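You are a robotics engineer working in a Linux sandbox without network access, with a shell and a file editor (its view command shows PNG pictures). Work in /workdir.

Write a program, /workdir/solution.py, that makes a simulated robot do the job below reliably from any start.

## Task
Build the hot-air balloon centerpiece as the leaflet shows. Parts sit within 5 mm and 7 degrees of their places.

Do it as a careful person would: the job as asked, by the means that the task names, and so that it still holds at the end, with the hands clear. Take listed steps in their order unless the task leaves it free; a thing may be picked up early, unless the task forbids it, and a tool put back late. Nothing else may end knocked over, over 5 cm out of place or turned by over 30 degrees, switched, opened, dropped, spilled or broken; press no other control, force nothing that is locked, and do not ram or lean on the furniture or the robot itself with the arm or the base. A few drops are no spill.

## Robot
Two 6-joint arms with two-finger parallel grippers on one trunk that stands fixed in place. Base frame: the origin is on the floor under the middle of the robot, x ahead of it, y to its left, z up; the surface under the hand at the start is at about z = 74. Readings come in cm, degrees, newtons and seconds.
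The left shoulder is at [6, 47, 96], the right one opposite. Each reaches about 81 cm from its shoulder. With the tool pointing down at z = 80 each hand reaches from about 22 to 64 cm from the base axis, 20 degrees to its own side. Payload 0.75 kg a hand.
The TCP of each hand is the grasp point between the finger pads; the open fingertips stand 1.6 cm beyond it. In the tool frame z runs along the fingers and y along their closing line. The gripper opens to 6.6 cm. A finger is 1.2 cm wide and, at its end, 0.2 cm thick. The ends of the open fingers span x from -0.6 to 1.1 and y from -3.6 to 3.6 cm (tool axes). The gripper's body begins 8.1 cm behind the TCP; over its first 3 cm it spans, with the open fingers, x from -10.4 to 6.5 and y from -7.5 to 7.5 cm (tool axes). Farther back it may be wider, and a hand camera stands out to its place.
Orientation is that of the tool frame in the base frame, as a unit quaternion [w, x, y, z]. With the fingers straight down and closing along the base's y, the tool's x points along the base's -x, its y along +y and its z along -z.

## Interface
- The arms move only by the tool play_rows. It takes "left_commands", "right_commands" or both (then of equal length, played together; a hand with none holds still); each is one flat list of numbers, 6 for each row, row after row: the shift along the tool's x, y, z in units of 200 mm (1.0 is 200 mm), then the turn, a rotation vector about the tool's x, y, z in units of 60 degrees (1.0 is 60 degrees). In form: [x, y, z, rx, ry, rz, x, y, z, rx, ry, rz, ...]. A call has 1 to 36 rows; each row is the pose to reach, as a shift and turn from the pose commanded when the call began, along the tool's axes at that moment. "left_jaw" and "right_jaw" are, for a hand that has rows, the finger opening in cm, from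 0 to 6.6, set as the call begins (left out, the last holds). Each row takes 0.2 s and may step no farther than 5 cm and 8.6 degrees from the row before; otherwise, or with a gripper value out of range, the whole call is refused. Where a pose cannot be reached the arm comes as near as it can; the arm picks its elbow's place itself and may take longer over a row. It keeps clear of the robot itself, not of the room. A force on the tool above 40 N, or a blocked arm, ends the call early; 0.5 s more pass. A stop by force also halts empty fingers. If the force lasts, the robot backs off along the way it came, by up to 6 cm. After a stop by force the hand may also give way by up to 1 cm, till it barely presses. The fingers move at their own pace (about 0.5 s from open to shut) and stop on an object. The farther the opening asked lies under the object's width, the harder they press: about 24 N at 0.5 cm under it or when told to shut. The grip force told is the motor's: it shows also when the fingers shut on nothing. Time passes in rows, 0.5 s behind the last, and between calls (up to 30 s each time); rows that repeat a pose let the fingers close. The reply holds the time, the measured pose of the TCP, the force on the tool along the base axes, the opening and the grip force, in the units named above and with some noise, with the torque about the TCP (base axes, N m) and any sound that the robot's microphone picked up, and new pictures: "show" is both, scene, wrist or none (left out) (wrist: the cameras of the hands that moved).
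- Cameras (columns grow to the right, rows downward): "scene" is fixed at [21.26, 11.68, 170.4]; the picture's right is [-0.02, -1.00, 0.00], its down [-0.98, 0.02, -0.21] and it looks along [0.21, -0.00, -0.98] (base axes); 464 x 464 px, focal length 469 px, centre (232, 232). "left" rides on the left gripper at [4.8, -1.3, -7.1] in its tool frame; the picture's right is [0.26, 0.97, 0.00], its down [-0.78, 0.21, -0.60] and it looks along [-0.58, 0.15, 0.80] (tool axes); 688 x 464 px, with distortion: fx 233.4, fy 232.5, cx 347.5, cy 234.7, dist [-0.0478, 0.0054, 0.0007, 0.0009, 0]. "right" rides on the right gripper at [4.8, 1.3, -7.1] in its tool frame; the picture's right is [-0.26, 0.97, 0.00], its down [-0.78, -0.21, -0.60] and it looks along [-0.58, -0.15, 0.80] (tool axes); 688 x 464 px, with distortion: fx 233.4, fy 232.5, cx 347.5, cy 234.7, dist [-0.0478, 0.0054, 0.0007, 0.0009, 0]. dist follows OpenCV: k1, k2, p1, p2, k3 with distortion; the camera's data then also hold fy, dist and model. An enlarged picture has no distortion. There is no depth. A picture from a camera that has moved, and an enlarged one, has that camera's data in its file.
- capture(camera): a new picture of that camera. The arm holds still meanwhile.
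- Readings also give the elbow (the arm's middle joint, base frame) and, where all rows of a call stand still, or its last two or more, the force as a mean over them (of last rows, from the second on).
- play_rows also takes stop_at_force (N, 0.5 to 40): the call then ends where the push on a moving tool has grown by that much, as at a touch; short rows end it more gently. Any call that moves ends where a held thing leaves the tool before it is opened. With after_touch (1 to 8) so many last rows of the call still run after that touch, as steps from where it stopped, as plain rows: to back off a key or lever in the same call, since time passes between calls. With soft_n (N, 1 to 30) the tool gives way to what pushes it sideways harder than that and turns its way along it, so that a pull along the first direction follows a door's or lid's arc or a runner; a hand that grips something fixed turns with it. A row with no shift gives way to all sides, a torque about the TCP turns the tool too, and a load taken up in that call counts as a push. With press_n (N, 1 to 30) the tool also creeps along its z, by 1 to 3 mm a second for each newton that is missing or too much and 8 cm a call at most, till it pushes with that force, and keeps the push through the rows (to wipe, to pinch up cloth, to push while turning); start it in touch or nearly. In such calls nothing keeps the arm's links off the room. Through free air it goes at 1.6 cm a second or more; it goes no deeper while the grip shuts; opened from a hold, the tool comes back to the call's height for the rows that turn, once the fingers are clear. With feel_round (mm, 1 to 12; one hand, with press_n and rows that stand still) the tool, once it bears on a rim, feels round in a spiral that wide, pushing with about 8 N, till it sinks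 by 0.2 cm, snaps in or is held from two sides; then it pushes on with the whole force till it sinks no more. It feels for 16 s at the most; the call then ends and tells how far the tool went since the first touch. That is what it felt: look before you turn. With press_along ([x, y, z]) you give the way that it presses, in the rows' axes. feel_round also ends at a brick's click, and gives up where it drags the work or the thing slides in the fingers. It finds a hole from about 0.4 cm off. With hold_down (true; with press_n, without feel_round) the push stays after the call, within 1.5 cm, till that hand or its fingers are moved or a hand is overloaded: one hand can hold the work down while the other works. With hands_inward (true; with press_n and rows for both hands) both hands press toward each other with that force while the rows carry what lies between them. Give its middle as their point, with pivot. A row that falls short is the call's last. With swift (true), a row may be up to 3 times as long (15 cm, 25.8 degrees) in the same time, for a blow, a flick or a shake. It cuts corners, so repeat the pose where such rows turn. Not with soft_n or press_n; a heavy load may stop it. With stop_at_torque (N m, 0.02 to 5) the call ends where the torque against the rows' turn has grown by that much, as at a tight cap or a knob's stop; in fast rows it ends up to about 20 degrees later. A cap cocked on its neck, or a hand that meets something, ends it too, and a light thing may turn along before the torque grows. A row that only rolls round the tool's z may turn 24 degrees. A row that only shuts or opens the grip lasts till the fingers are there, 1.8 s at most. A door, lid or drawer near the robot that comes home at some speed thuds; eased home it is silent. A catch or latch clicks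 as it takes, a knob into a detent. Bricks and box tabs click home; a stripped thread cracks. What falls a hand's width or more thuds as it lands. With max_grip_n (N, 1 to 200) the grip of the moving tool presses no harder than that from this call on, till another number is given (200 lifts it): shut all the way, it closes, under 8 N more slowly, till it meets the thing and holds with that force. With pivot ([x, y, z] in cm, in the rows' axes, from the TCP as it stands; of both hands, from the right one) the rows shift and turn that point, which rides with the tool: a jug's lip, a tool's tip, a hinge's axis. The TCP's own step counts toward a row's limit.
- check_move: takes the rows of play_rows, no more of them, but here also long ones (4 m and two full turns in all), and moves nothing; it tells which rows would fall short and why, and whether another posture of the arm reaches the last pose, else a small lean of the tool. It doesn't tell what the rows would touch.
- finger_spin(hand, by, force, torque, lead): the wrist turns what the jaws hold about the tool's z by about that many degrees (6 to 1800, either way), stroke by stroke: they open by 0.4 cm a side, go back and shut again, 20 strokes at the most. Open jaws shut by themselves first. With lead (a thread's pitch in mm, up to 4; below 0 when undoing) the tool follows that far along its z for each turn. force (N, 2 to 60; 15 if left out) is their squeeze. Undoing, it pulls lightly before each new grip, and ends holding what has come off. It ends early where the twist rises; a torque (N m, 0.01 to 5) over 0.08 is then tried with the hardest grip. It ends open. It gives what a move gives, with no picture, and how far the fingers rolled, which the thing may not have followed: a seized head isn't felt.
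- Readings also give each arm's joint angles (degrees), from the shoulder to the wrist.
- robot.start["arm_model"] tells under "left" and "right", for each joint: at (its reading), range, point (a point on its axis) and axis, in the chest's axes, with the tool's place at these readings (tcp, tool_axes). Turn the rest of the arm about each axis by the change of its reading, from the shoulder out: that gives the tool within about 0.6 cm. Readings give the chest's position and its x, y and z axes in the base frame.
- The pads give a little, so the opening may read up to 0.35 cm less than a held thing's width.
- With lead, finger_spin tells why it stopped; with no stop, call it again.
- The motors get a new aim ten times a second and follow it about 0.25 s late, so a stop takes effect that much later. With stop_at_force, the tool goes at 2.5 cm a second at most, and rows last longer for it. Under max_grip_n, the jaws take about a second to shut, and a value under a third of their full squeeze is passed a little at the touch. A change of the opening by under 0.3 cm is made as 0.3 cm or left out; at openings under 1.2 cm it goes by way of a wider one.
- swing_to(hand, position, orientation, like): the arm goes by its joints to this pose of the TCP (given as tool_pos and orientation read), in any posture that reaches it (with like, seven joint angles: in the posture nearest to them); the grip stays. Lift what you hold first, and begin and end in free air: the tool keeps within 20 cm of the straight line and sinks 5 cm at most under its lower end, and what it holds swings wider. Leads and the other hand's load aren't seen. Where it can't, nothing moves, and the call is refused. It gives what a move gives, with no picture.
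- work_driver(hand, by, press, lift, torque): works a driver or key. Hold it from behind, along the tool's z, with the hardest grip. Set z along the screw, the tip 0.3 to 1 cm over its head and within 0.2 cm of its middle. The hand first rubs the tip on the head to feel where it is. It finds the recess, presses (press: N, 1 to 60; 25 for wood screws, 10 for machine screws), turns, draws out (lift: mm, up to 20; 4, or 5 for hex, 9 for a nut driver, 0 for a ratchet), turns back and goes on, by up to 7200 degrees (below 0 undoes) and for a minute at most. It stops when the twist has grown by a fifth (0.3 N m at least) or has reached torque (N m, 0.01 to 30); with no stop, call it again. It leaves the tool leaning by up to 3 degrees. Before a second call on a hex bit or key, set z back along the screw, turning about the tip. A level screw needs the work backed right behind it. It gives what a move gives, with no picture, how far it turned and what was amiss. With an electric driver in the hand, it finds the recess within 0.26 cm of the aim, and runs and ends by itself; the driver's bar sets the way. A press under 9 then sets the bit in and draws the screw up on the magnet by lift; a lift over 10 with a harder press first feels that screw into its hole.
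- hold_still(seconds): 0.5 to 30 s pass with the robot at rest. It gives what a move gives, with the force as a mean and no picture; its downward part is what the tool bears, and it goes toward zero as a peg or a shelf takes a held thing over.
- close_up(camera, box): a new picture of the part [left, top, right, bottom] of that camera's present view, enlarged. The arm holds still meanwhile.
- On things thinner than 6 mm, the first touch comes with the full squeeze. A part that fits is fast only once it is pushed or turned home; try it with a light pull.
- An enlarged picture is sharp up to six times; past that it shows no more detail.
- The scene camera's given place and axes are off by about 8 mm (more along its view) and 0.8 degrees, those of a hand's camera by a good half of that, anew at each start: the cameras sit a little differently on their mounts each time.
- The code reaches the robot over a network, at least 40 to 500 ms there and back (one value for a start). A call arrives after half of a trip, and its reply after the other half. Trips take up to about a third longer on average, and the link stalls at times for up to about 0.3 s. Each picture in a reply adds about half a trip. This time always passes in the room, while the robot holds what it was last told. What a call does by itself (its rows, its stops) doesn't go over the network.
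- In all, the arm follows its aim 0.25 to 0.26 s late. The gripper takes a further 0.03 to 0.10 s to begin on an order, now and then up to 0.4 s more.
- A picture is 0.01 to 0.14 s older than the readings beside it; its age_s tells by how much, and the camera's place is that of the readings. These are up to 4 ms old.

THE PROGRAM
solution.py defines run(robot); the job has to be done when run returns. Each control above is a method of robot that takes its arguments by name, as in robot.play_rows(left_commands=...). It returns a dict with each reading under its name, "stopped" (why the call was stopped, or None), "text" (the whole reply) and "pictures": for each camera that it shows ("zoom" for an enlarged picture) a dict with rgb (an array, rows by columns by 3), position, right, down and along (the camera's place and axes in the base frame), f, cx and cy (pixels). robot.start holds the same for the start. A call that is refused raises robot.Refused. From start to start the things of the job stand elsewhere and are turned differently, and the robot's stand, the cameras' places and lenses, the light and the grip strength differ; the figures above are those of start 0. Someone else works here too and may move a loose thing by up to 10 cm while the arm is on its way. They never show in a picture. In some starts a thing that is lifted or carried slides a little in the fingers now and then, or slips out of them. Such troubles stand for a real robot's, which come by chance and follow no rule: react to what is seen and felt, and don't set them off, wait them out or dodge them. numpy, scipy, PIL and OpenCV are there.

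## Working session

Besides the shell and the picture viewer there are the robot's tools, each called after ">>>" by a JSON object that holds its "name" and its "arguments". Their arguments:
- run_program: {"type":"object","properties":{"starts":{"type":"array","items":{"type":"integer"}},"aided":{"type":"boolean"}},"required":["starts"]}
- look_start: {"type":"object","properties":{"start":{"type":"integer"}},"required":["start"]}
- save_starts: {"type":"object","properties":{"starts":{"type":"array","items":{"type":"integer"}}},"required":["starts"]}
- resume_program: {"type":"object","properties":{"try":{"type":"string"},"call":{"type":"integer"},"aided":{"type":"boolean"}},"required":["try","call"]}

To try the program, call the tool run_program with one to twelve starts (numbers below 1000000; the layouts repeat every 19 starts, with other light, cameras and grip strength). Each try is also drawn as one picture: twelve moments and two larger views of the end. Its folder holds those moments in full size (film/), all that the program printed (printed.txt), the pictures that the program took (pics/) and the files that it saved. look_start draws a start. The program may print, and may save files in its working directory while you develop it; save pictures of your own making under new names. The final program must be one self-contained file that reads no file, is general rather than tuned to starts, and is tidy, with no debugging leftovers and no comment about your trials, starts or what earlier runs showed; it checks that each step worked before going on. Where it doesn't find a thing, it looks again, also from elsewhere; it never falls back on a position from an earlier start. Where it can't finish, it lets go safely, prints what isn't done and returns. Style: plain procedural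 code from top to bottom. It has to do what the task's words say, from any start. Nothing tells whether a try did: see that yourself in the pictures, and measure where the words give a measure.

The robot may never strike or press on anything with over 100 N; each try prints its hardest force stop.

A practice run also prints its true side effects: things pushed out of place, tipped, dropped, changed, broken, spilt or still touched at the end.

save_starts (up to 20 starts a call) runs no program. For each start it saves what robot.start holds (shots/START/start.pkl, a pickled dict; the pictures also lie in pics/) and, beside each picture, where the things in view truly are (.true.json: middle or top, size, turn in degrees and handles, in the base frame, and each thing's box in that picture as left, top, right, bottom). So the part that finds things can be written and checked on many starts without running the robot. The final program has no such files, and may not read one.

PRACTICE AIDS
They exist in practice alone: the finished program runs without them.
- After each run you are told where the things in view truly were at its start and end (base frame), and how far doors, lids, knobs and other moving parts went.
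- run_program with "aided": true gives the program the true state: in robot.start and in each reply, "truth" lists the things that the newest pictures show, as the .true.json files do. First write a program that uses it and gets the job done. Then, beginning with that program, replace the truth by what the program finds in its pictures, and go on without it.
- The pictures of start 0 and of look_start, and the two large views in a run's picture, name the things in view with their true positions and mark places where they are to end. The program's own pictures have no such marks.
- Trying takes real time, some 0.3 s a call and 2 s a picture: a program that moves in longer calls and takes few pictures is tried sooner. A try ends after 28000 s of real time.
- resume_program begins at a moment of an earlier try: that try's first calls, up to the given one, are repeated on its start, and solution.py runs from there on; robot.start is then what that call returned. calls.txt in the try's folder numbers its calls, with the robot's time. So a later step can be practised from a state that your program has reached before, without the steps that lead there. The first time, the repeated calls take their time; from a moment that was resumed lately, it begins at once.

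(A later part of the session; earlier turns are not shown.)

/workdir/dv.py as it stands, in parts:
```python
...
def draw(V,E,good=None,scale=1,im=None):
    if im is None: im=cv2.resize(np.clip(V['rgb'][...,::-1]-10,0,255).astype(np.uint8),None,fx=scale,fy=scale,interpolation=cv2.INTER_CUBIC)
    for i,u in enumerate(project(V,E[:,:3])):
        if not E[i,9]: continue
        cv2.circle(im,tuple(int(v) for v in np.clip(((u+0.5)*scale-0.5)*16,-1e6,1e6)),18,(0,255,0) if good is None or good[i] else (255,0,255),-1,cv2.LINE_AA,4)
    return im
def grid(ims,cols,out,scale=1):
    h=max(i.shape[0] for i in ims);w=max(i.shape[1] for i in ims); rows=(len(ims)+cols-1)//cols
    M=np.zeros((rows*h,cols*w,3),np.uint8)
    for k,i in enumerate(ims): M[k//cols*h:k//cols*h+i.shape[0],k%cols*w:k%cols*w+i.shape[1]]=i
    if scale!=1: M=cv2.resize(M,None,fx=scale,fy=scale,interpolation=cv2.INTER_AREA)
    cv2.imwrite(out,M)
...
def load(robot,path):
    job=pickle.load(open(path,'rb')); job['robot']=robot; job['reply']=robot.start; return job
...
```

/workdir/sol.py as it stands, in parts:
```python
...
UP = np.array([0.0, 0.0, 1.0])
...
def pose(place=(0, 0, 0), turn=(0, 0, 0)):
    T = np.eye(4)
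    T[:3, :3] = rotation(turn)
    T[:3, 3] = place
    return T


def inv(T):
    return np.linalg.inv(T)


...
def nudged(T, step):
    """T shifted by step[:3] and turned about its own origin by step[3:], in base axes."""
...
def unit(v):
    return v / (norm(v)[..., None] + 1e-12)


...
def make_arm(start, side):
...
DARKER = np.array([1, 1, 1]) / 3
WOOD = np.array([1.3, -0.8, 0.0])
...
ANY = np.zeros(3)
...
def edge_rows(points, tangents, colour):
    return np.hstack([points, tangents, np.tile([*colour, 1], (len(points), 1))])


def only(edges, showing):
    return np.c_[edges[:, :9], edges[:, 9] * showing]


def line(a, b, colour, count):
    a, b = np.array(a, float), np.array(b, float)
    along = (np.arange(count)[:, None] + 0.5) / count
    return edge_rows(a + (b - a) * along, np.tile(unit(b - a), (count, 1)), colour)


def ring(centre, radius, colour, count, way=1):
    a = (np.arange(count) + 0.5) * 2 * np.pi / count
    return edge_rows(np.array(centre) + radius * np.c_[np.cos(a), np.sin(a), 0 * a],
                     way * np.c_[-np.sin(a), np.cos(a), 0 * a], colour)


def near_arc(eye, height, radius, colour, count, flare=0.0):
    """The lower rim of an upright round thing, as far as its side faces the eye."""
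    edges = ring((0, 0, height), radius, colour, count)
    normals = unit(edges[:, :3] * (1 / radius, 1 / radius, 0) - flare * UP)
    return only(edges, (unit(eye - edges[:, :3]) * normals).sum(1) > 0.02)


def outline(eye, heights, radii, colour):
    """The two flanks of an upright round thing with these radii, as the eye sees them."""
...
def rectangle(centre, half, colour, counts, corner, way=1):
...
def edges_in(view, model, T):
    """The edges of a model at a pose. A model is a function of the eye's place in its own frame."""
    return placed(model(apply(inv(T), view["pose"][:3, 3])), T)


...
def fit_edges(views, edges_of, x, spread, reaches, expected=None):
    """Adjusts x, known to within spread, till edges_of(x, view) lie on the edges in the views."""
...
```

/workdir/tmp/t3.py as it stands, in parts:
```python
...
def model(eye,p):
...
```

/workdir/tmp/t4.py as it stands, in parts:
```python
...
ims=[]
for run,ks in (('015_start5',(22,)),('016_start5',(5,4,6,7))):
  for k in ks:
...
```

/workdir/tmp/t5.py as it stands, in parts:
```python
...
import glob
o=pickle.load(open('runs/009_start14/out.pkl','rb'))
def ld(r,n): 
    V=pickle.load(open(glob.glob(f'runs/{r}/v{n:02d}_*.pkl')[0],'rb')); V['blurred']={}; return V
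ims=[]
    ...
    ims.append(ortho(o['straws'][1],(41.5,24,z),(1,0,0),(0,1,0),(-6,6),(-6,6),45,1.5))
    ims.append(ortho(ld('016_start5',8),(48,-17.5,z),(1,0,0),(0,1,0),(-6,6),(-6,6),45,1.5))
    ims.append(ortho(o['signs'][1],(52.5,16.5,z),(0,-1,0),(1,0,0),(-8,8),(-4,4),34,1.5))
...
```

View /workdir/tmp/a.png

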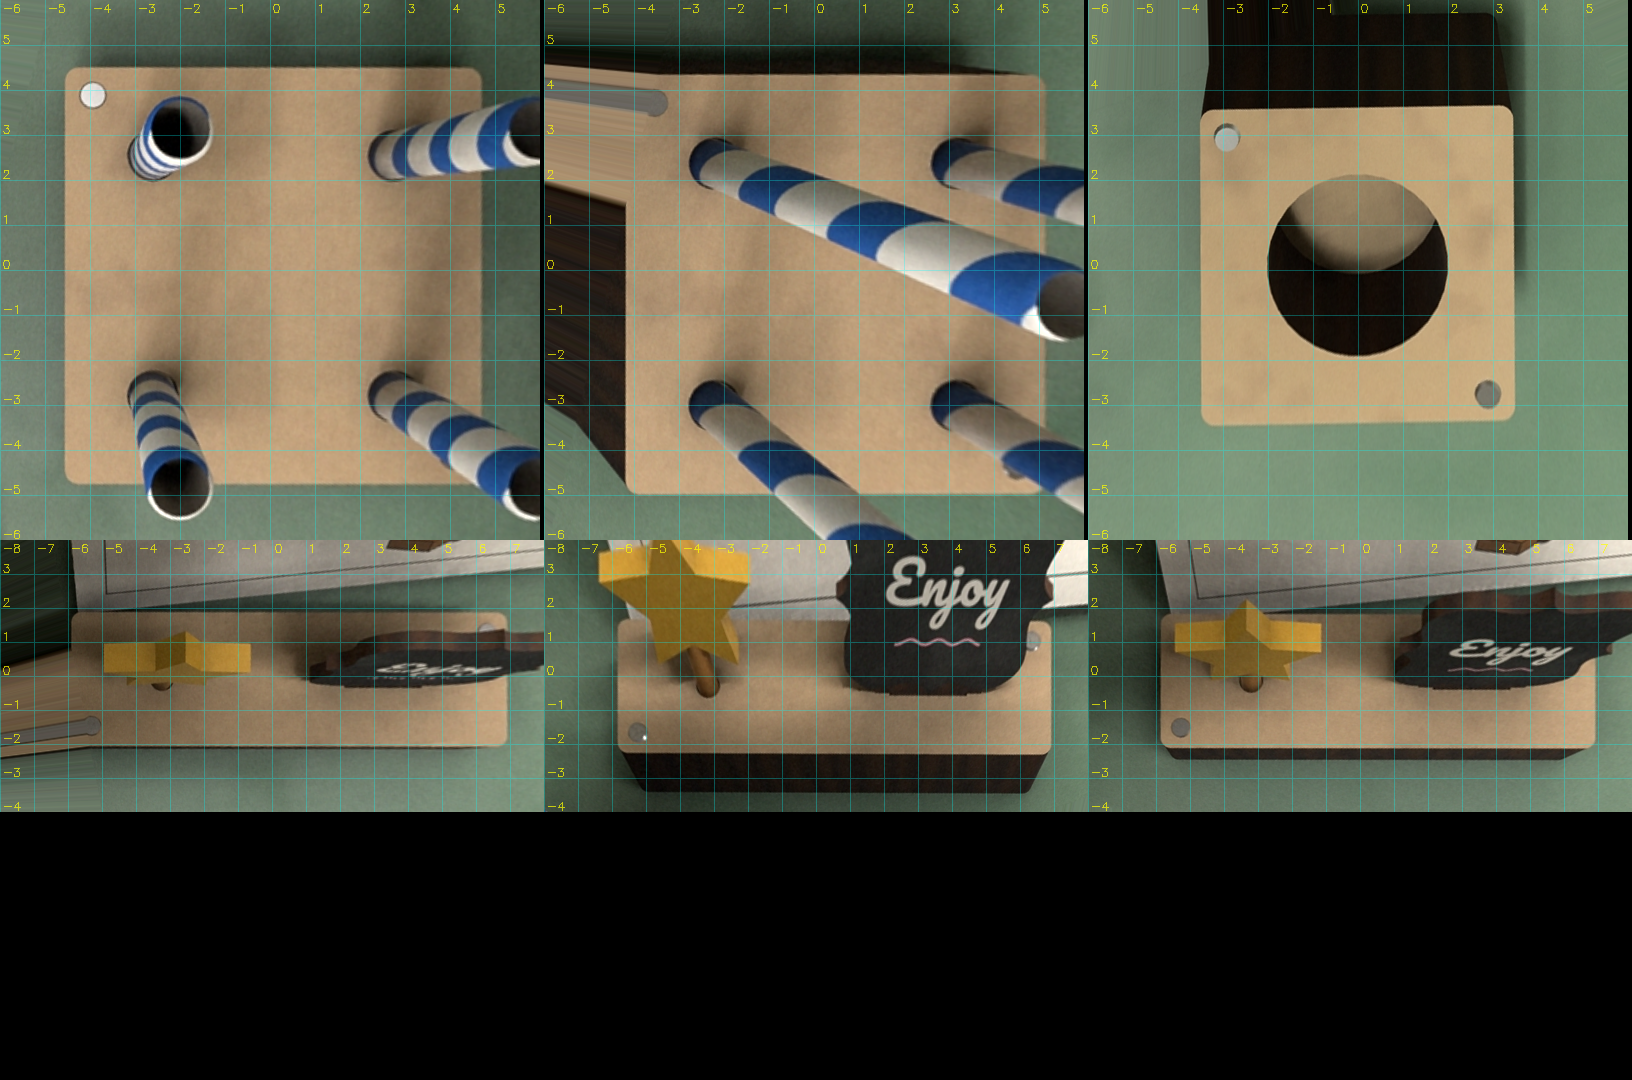

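View /workdir/tmp/b.png

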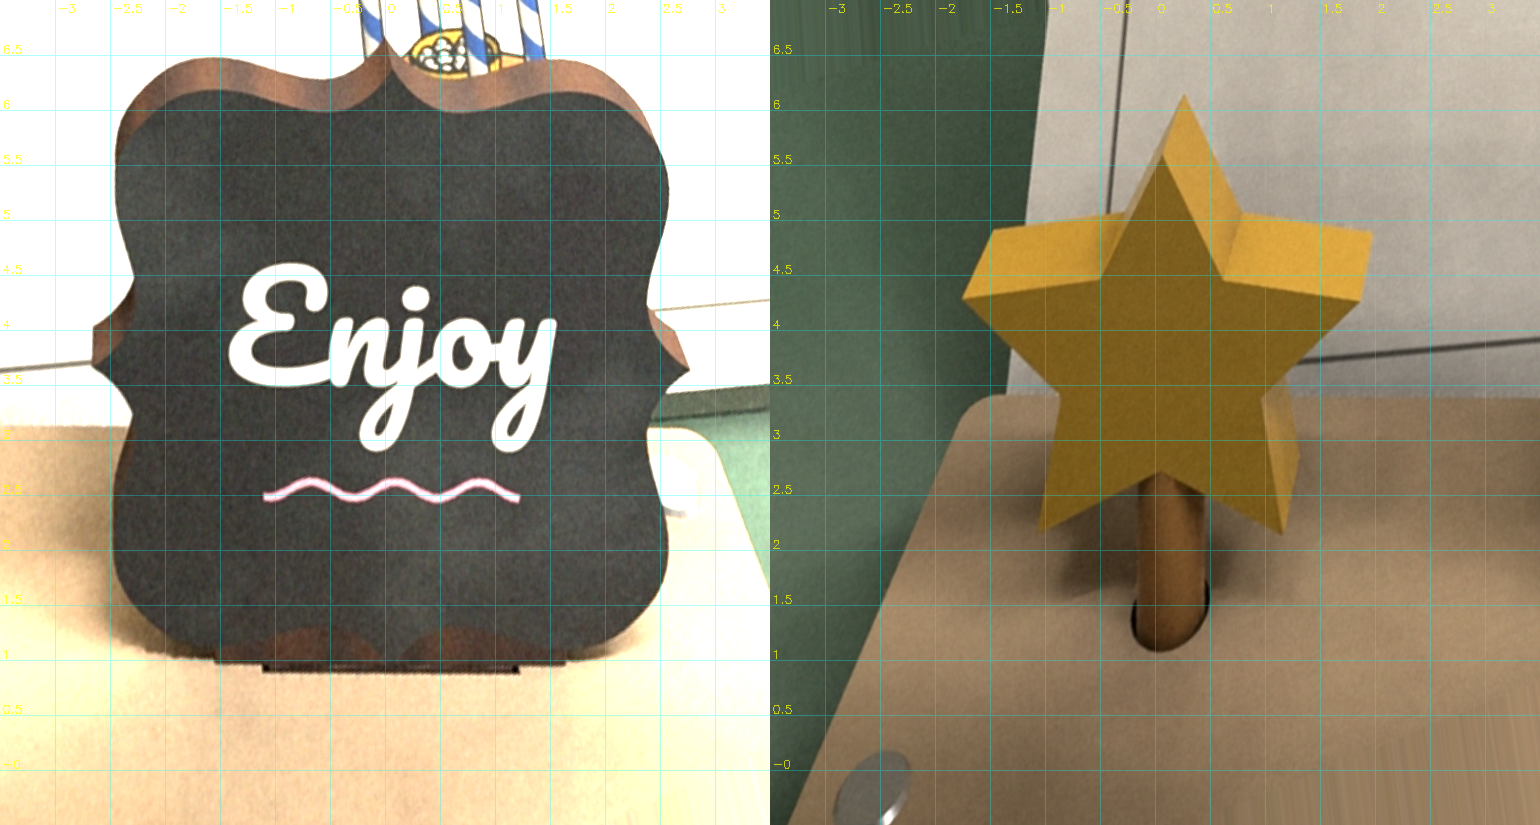

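View /workdir/tmp/c.png

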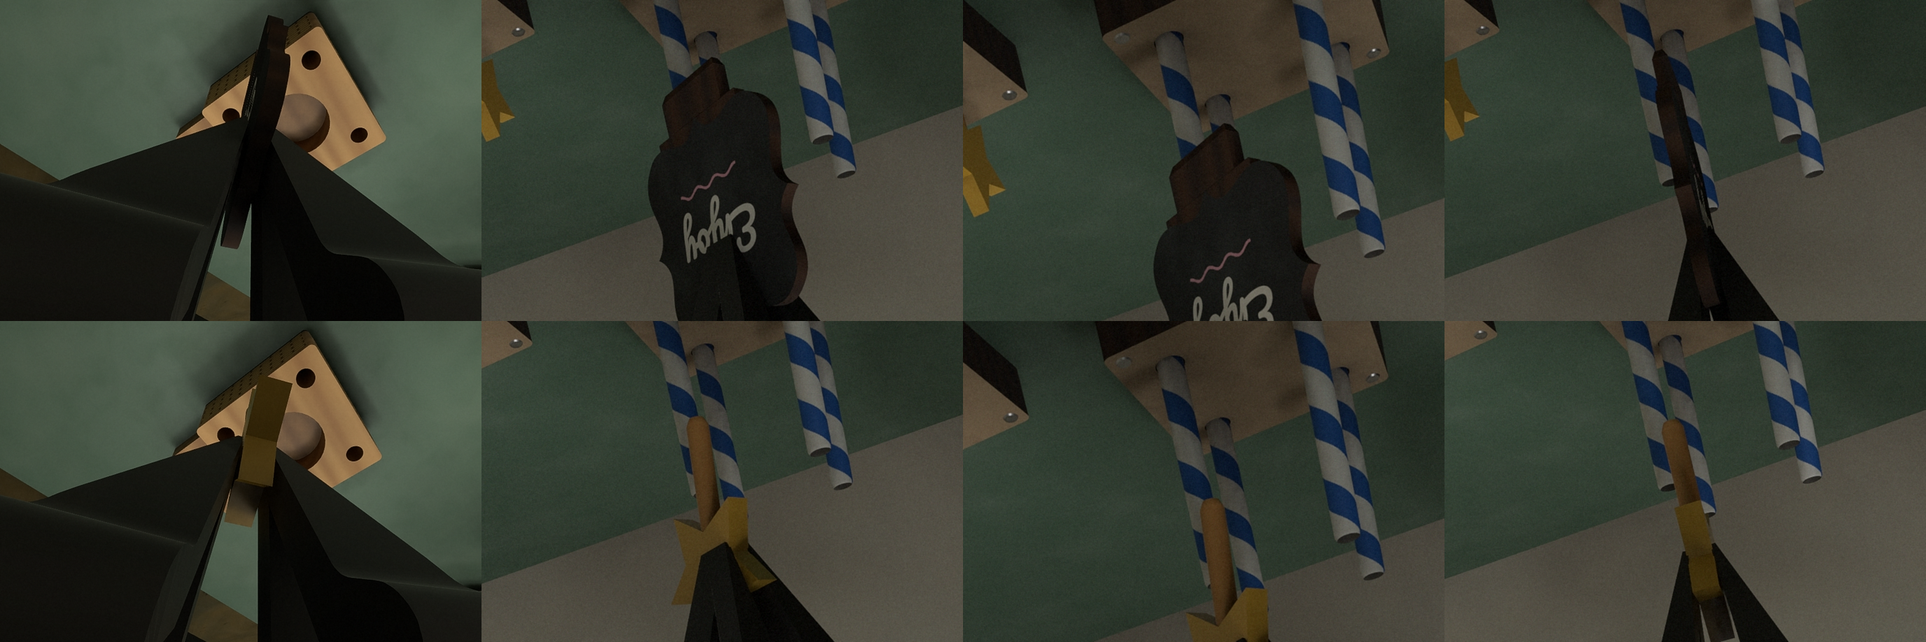

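```bash
cd /workdir; cat > tmp/t6.py <<'E'
import sys; sys.path.insert(0,'/workdir')
from dv import *
import glob
o=pickle.load(open('runs/009_start14/out.pkl','rb'))
def ld(r,n): 
    V=pickle.load(open(glob.glob(f'runs/{r}/v{n:02d}_*.pkl')[0],'rb')); V['blurred']={}; return V
YEL=np.array([.5,.4,-.9])
def polygon(corners,colour,counts):
    return np.vstack([line(a,b,colour,n) for a,b,n in zip(corners,np.roll(corners,-1,0),counts) if n])
def plate(eye,edges,half):
    """edges in the plane y=0, seen from -y"""
    side=np.sign(eye[1]) or 1; outward=np.cross(edges[:,3:6],(0,-1,0))
    facing=((eye-edges[:,:3])*outward).sum(1)>0
    rim,crease=edges.copy(),only(edges,facing&(abs(unit(eye-edges[:,:3])[:,1])>0.15))
    rim[:,1]=np.where(facing,-side,side)*half; rim[:,3:6]*=-side; crease[:,1]=side*half; crease[:,6:9]=0
    return np.vstack([rim,crease])
def dofit(name,Vs,Ts,model,p,sp,vs,reaches=(16,8,8,4,4,3),pre=None):
    n=len(p); idx={id(V):k for k,V in enumerate(Vs)}
    vs=np.broadcast_to(vs,(len(Vs),6)); x0=np.r_[p,np.zeros(6*len(Vs))]
    for k,V in enumerate(Vs):
        x0[n+6*k:n+6*k+6]=max((fit_edges([V],lambda x,V:edges_in(V,lambda e:model(e,p,k),nudged(Ts[k],x)),np.r_[np.array(d)*vs[k][:3],0,0,0],vs[k],(24,16,8,4),np.zeros(6)) for d in [(0,0,0),(1,0,0),(-1,0,0),(0,1,0),(0,-1,0)]),key=lambda f:f['share'])['x']
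    eo=lambda x,V: edges_in(V,lambda e:model(e,x[:n],idx[id(V)]),nudged(Ts[idx[id(V)]],x[n+6*idx[id(V)]:][:6]))
    f=fit_edges(Vs,eo,x0,np.r_[sp,vs.ravel()],reaches,np.r_[p,np.zeros(6*len(Vs))]); x=f['x']; print(name,f['share'],np.round(x[:n],3).tolist()); print(x[n:].reshape(-1,6)[:,:3].ravel())
    off=0; ims=[]
    for V in Vs:
        E=eo(x,V); ims.append(draw(V,E,f['good'][off:off+len(E)])); off+=len(E)
    return ims
ims=[]; s=[.1,.1,.05,.2,.2,.3]
def collar(e,p,k):
    h,r,th,c=p; a=np.radians(np.arange(4)*90+45)
    top=np.vstack([rectangle((0,0,1.8),(h,h),DARKER,(10,10),1.0),ring((0,0,1.8),r,DARKER,24,-1),edge_rows(np.c_[np.cos(a)*c,np.sin(a)*c,a*0+1.8],np.c_[-np.sin(a),np.cos(a),0*a],DARKER)])
    low=np.vstack([rectangle((0,0,1.8-th),(h,h),DARKER,(6,6),1.0),ring((0,0,1.8-th),r,DARKER,24,-1)])
    return np.vstack([top,only(low,(np.cross(low[:,3:6],UP)*unit(e-low[:,:3])).sum(1)>0.2)])
ims+=dofit('collar',o['collar'],[pose((33.9,-20.9,74),(0,0,95))]*3,collar,[4,1.85,.9,5.25],[.02,.1,.2,.2],s)
def cup(e,p,k):
    rt,rb,h=p; hs=np.linspace(.3,3.1,8); r=rb+(rt-rb)*hs/3.4
    return np.vstack([ring((0,0,h),rt,YEL,40),outline(e,hs,r,YEL),near_arc(e,0,rb,YEL,30,(rt-rb)/3.4)])
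ims+=dofit('cup',o['cup'],[pose((32.4,16.2,74))]*3,cup,[2.17,1.75,3.4],[.1,.2,.02],s)
def stand(e,p,k): return rectangle((0,0,p[2]),p[:2],WOOD,(12,12),0.4)
ims+=dofit('straws',o['straws'][:3],[pose((41.5,24,74))]*3,stand,[4.55,4.55,2.4],[.2,.2,.3],s)
ims+=dofit('strip',o['signs'],[pose((52.5,16.5,74))]*4,stand,[2,6.5,1.7],[.2,.2,.3],s)[::2]
ims+=dofit('bstand',o['balloon'][2:]+[ld('016_start5',8),ld('016_start5',9)],[pose((48,-17.5,74))]*4,lambda e,p,k:np.vstack([stand(e,p,k),only(ring((0,0,p[2]),p[3],DARKER,20,-1),k>1)]),[3.5,3.5,1.9,2],[.2,.2,.3,.1],[s,s,[.3,.3,.1,.2,.2,1],[.3,.3,.1,.2,.2,1]])[2:3]
def star(e,p,k):
    c,R,r,half,pr=p; a=np.radians(90+36*np.arange(10)); rr=np.tile([R,r],5)
    E=plate(e,polygon(np.c_[rr*np.cos(a),0*a,c+rr*np.sin(a)],YEL,[4]*10),half)
    return np.vstack([E,outline(e,np.linspace(.4,2,8),pr,ANY),near_arc(e,0,pr*.5,ANY,8)])
T=pose((52.5,19.8,74.6),(0,0,-90)); Vs=[o['star'][0],o['signs'][3],o['signs'][0]]+[ld('015_start5',k) for k in (11,13)]
Vg=ld('015_start5',9); g=inv(Vg['tools']['left'])@T
ims+=dofit('star',Vs,[T]*3+[V['tools']['left']@g for V in Vs[3:]],star,[3.7,1.9,.97,.35,.3],[.05,.1,.1,.02,.05],[s]*3+[[.4,.4,.4,3,3,3]]*2)
OA=np.radians([0,3,6,10,15,20,25,30,35,40,45])
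def board(e,p,k):
    a=np.r_[OA,np.pi/2-OA[-2::-1]]; r=np.r_[p[:11],p[9::-1]]; q=np.c_[r*np.cos(a),r*np.sin(a)]
    tw,sh,ch=p[11:14]
    half=np.vstack([[(tw-ch,0),(tw,ch),(tw,sh)],(q[:14][::-1]*(1,-1))[:-1]+(0,3.7),q+(0,3.7)])
    P=np.vstack([half,half[-2::-1]*(-1,1)]); P=np.c_[P[:,0],0*P[:,0],P[:,1]]; n=len(half)
    cnt=[0,3,0]+[1]*(n-4); cnt=cnt+cnt[::-1]+[8]
    return plate(e,polygon(P,-DARKER,cnt),0.2)
T=pose((52.5,13.2,74.7),(0,0,-90)); Vs=[o['board'][0],o['signs'][3],o['signs'][0]]+[ld('015_start5',k) for k in (4,5,6)]
Vg=ld('015_start5',2); g=inv(Vg['tools']['left'])@T
r0=[2.7,2.52,2.42,2.37,2.39,2.51,2.68,2.88,3.03,3.11,3.13]
ims+=dofit('board',Vs,[T]*3+[V['tools']['left']@g for V in Vs[3:]],board,r0+[1.1,1.0,.17],[.03]+[.1]*10+[.05,.01,.01],[s]*3+[[.4,.4,.4,3,3,3]]*3)
grid(ims,5,'tmp/a.png',0.58)
E
time python3 tmp/t6.py
```

```text
collar 0.9801587301587301 [3.995, 1.942, 0.903, 5.309]
[ 0.05 -0.03 -0.01  0.09 -0.08  0.    0.21 -0.07 -0.01]
cup 0.6647727272727273 [2.192, 1.668, 3.411]
[ 0.05  0.03 -0.01  0.06  0.    0.02  0.05 -0.09  0.07]
straws 0.8194444444444444 [4.495, 4.494, 2.708]
[-0.05 -0.07 -0.   -0.04 -0.05 -0.    0.03  0.09  0.01]
strip 0.4010416666666667 [2.015, 6.273, 1.62]
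[-0.01 -0.   -0.   -0.02  0.02 -0.   -0.   -0.04 -0.    0.03 -0.    0.  ]
bstand 0.7112068965517241 [3.496, 3.505, 1.941, 2.012]
[ 0.    0.05 -0.01 -0.01 -0.   -0.01 -0.02  0.03 -0.    0.34  0.27  0.06]
star 0.7139175257731959 [3.681, 1.906, 0.954, 0.353, 0.301]
[ 0.   -0.04  0.    0.01 -0.03 -0.   -0.02 -0.08 -0.   -0.2   0.01  0.18  0.    0.3   0.04]
board 0.6666666666666666 [2.703, 2.545, 2.445, 2.382, 2.394, 2.501, 2.679, 2.916, 3.067, 3.178, 3.169, 1.101, 1.0, 0.17]
[-0.04 -0.04 -0.01 -0.03 -0.04 -0.02 -0.04 -0.06  0.01 -0.11  0.32  0.11 -0.14  0.16  0.19 -0.07  0.2   0.18]
real	0m24.568s
user	0m24.701s
sys	0m0.915s
```

View /workdir/tmp/a.png

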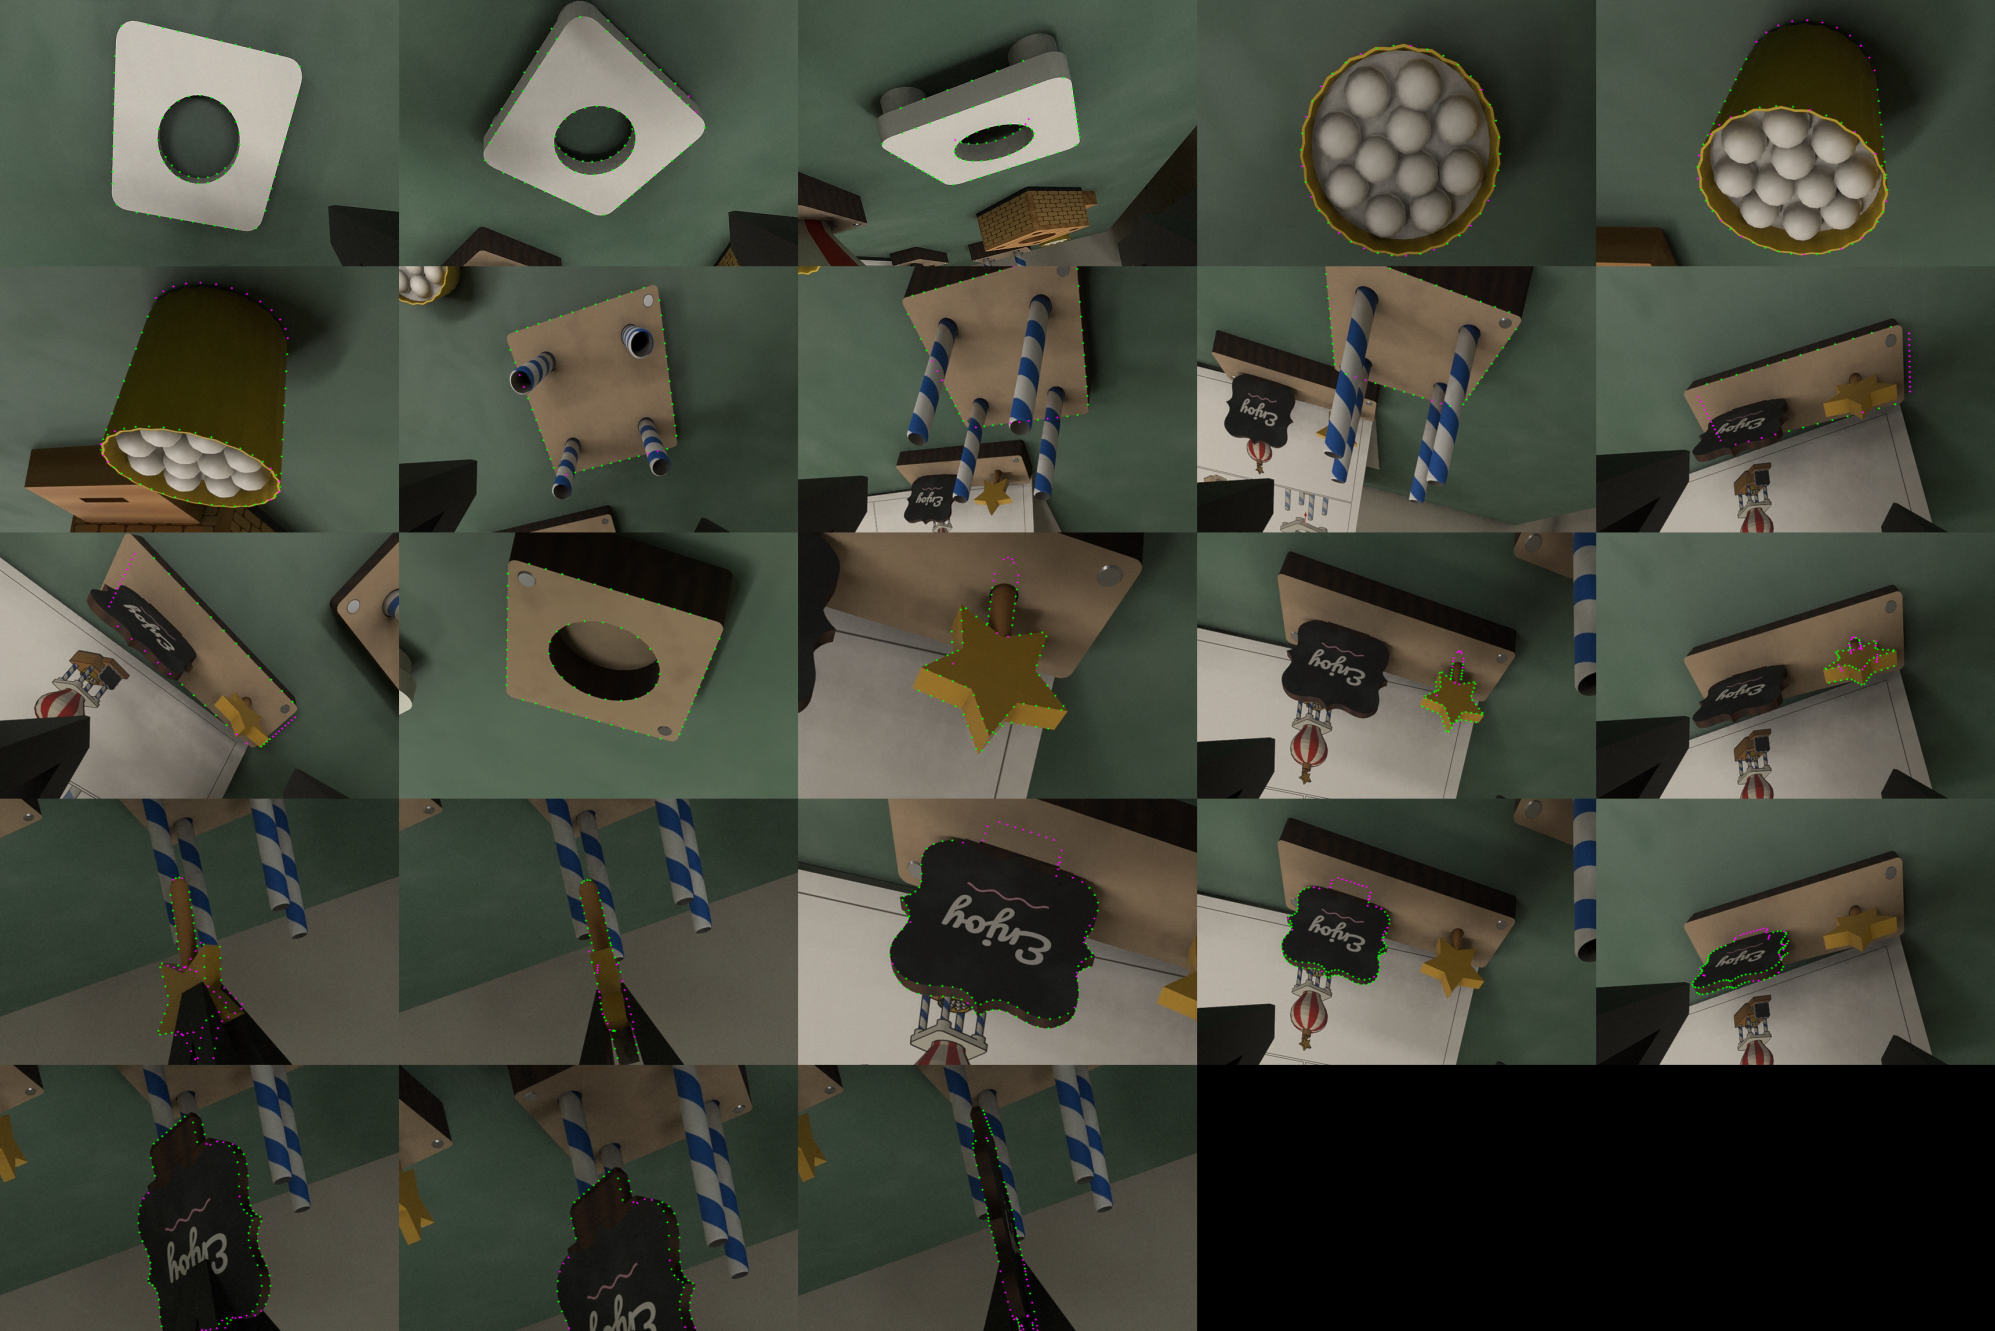

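```bash
cd /workdir; cat > tmp/t7.py <<'E'
import sys; sys.path.insert(0,'/workdir')
from dv import *
for s in range(19):
    st=pickle.load(open(f'shots/{s}/start.pkl','rb')); p=st['pictures']['scene']
    a=make_arm(st,'left')
    print(s,np.array(p['position']),np.array(p['along']),p['rgb'].shape,round(p['f']),'dist' in p, st['left_tool_pos'],st['right_tool_pos'],st['chest position'])
print(a['links'],a['shoulder'])
E
python3 tmp/t7.py
```

```text
0 [ 21.26  11.68 170.4 ] [ 0.21 -0.   -0.98] (464, 464, 3) 469 False [34.75, 34.7, 106.25] [28.76, -1.19, 105.12] [-0.0, -0.02, 95.98]
1 [ 20.91 -20.89 169.11] [ 0.2   0.34 -0.92] (464, 464, 3) 458 False [44.63, 35.32, 99.53] [34.64, -5.65, 101.87] [-0.01, 0.01, 96.0]
2 [  5.63   4.99 206.71] [ 0.26  0.01 -0.97] (464, 464, 3) 637 False [34.17, 31.66, 106.83] [34.95, -3.55, 98.67] [-0.01, -0.0, 96.0]
3 [ 18.47 -19.47 203.09] [ 0.18  0.2  -0.96] (464, 464, 3) 637 False [43.11, 39.11, 108.19] [34.99, -2.21, 96.23] [0.0, 0.02, 96.01]
4 [  6.75  32.17 202.35] [ 0.2  -0.25 -0.95] (464, 464, 3) 603 False [40.57, 32.64, 100.36] [34.05, -9.1, 102.93] [0.01, -0.01, 96.01]
5 [  1.2   -5.38 204.04] [ 0.29  0.08 -0.95] (464, 464, 3) 637 False [37.67, 25.99, 102.1] [34.33, -7.66, 96.35] [-0.01, -0.0, 96.0]
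6 [-13.17 -31.98 135.28] [ 0.54  0.6  -0.59] (464, 464, 3) 514 False [38.24, 36.98, 109.02] [35.1, -0.26, 98.9] [0.02, -0.02, 96.0]
7 [ 13.67  24.16 173.38] [ 0.31 -0.15 -0.94] (464, 464, 3) 496 False [37.36, 42.2, 103.44] [35.07, 1.21, 96.1] [0.04, -0.0, 96.01]
8 [ 33.44   8.05 173.41] [ 0.05  0.04 -1.  ] (464, 464, 3) 397 False [30.76, 33.73, 104.41] [35.09, -0.06, 96.2] [0.0, 0.0, 96.0]
9 [  5.81  33.11 202.56] [ 0.23 -0.22 -0.95] (464, 464, 3) 591 False [46.14, 37.87, 103.3] [33.9, -9.53, 101.16] [0.01, 0.0, 96.01]
10 [ -2.09 -10.06 202.83] [ 0.3   0.17 -0.94] (464, 464, 3) 637 False [36.24, 20.89, 105.39] [34.03, -8.73, 96.29] [-0.0, 0.02, 96.03]
11 [ -5.69  -5.76 199.87] [ 0.31  0.08 -0.95] (464, 464, 3) 637 False [30.81, 17.39, 105.23] [40.28, -10.49, 96.31] [-0.01, 0.01, 96.0]
12 [ 25.89 -16.86 172.82] [ 0.09  0.16 -0.98] (464, 464, 3) 470 False [30.11, 18.75, 108.08] [34.54, -6.48, 98.93] [0.01, 0.01, 96.0]
13 [ 25.86 -10.64 174.38] [ 0.05  0.13 -0.99] (464, 464, 3) 383 False [33.81, 30.55, 103.07] [34.82, -4.52, 96.31] [0.01, -0.0, 95.99]
14 [  6.37 -15.56 165.42] [ 0.25  0.21 -0.94] (464, 464, 3) 471 False [34.96, 22.96, 103.29] [34.92, -3.83, 96.26] [0.01, -0.0, 96.02]
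15 [ -6.75  -4.23 206.58] [ 0.33  0.05 -0.94] (464, 464, 3) 637 False [36.91, 26.31, 108.79] [34.56, -6.4, 96.29] [0.01, -0.01, 95.99]
16 [-20.72 -30.93 188.99] [ 0.46  0.31 -0.84] (464, 464, 3) 606 False [34.21, 24.16, 106.01] [27.92, -7.31, 106.94] [0.01, 0.0, 95.99]
17 [ 24.57  13.28 171.77] [ 0.18 -0.03 -0.98] (464, 464, 3) 499 False [37.39, 39.23, 108.19] [34.87, -4.4, 96.25] [-0.0, -0.01, 96.0]
18 [ 13.3    6.26 172.61] [ 0.25  0.05 -0.97] (464, 464, 3) 506 False [42.36, 36.37, 108.19] [34.92, -3.51, 96.19] [-0.0, 0.0, 95.99]
(np.float64(30.588141493068843), np.float64(30.005242875204328), np.float64(19.97484918591377)) [ 6.   47.   95.99]
```

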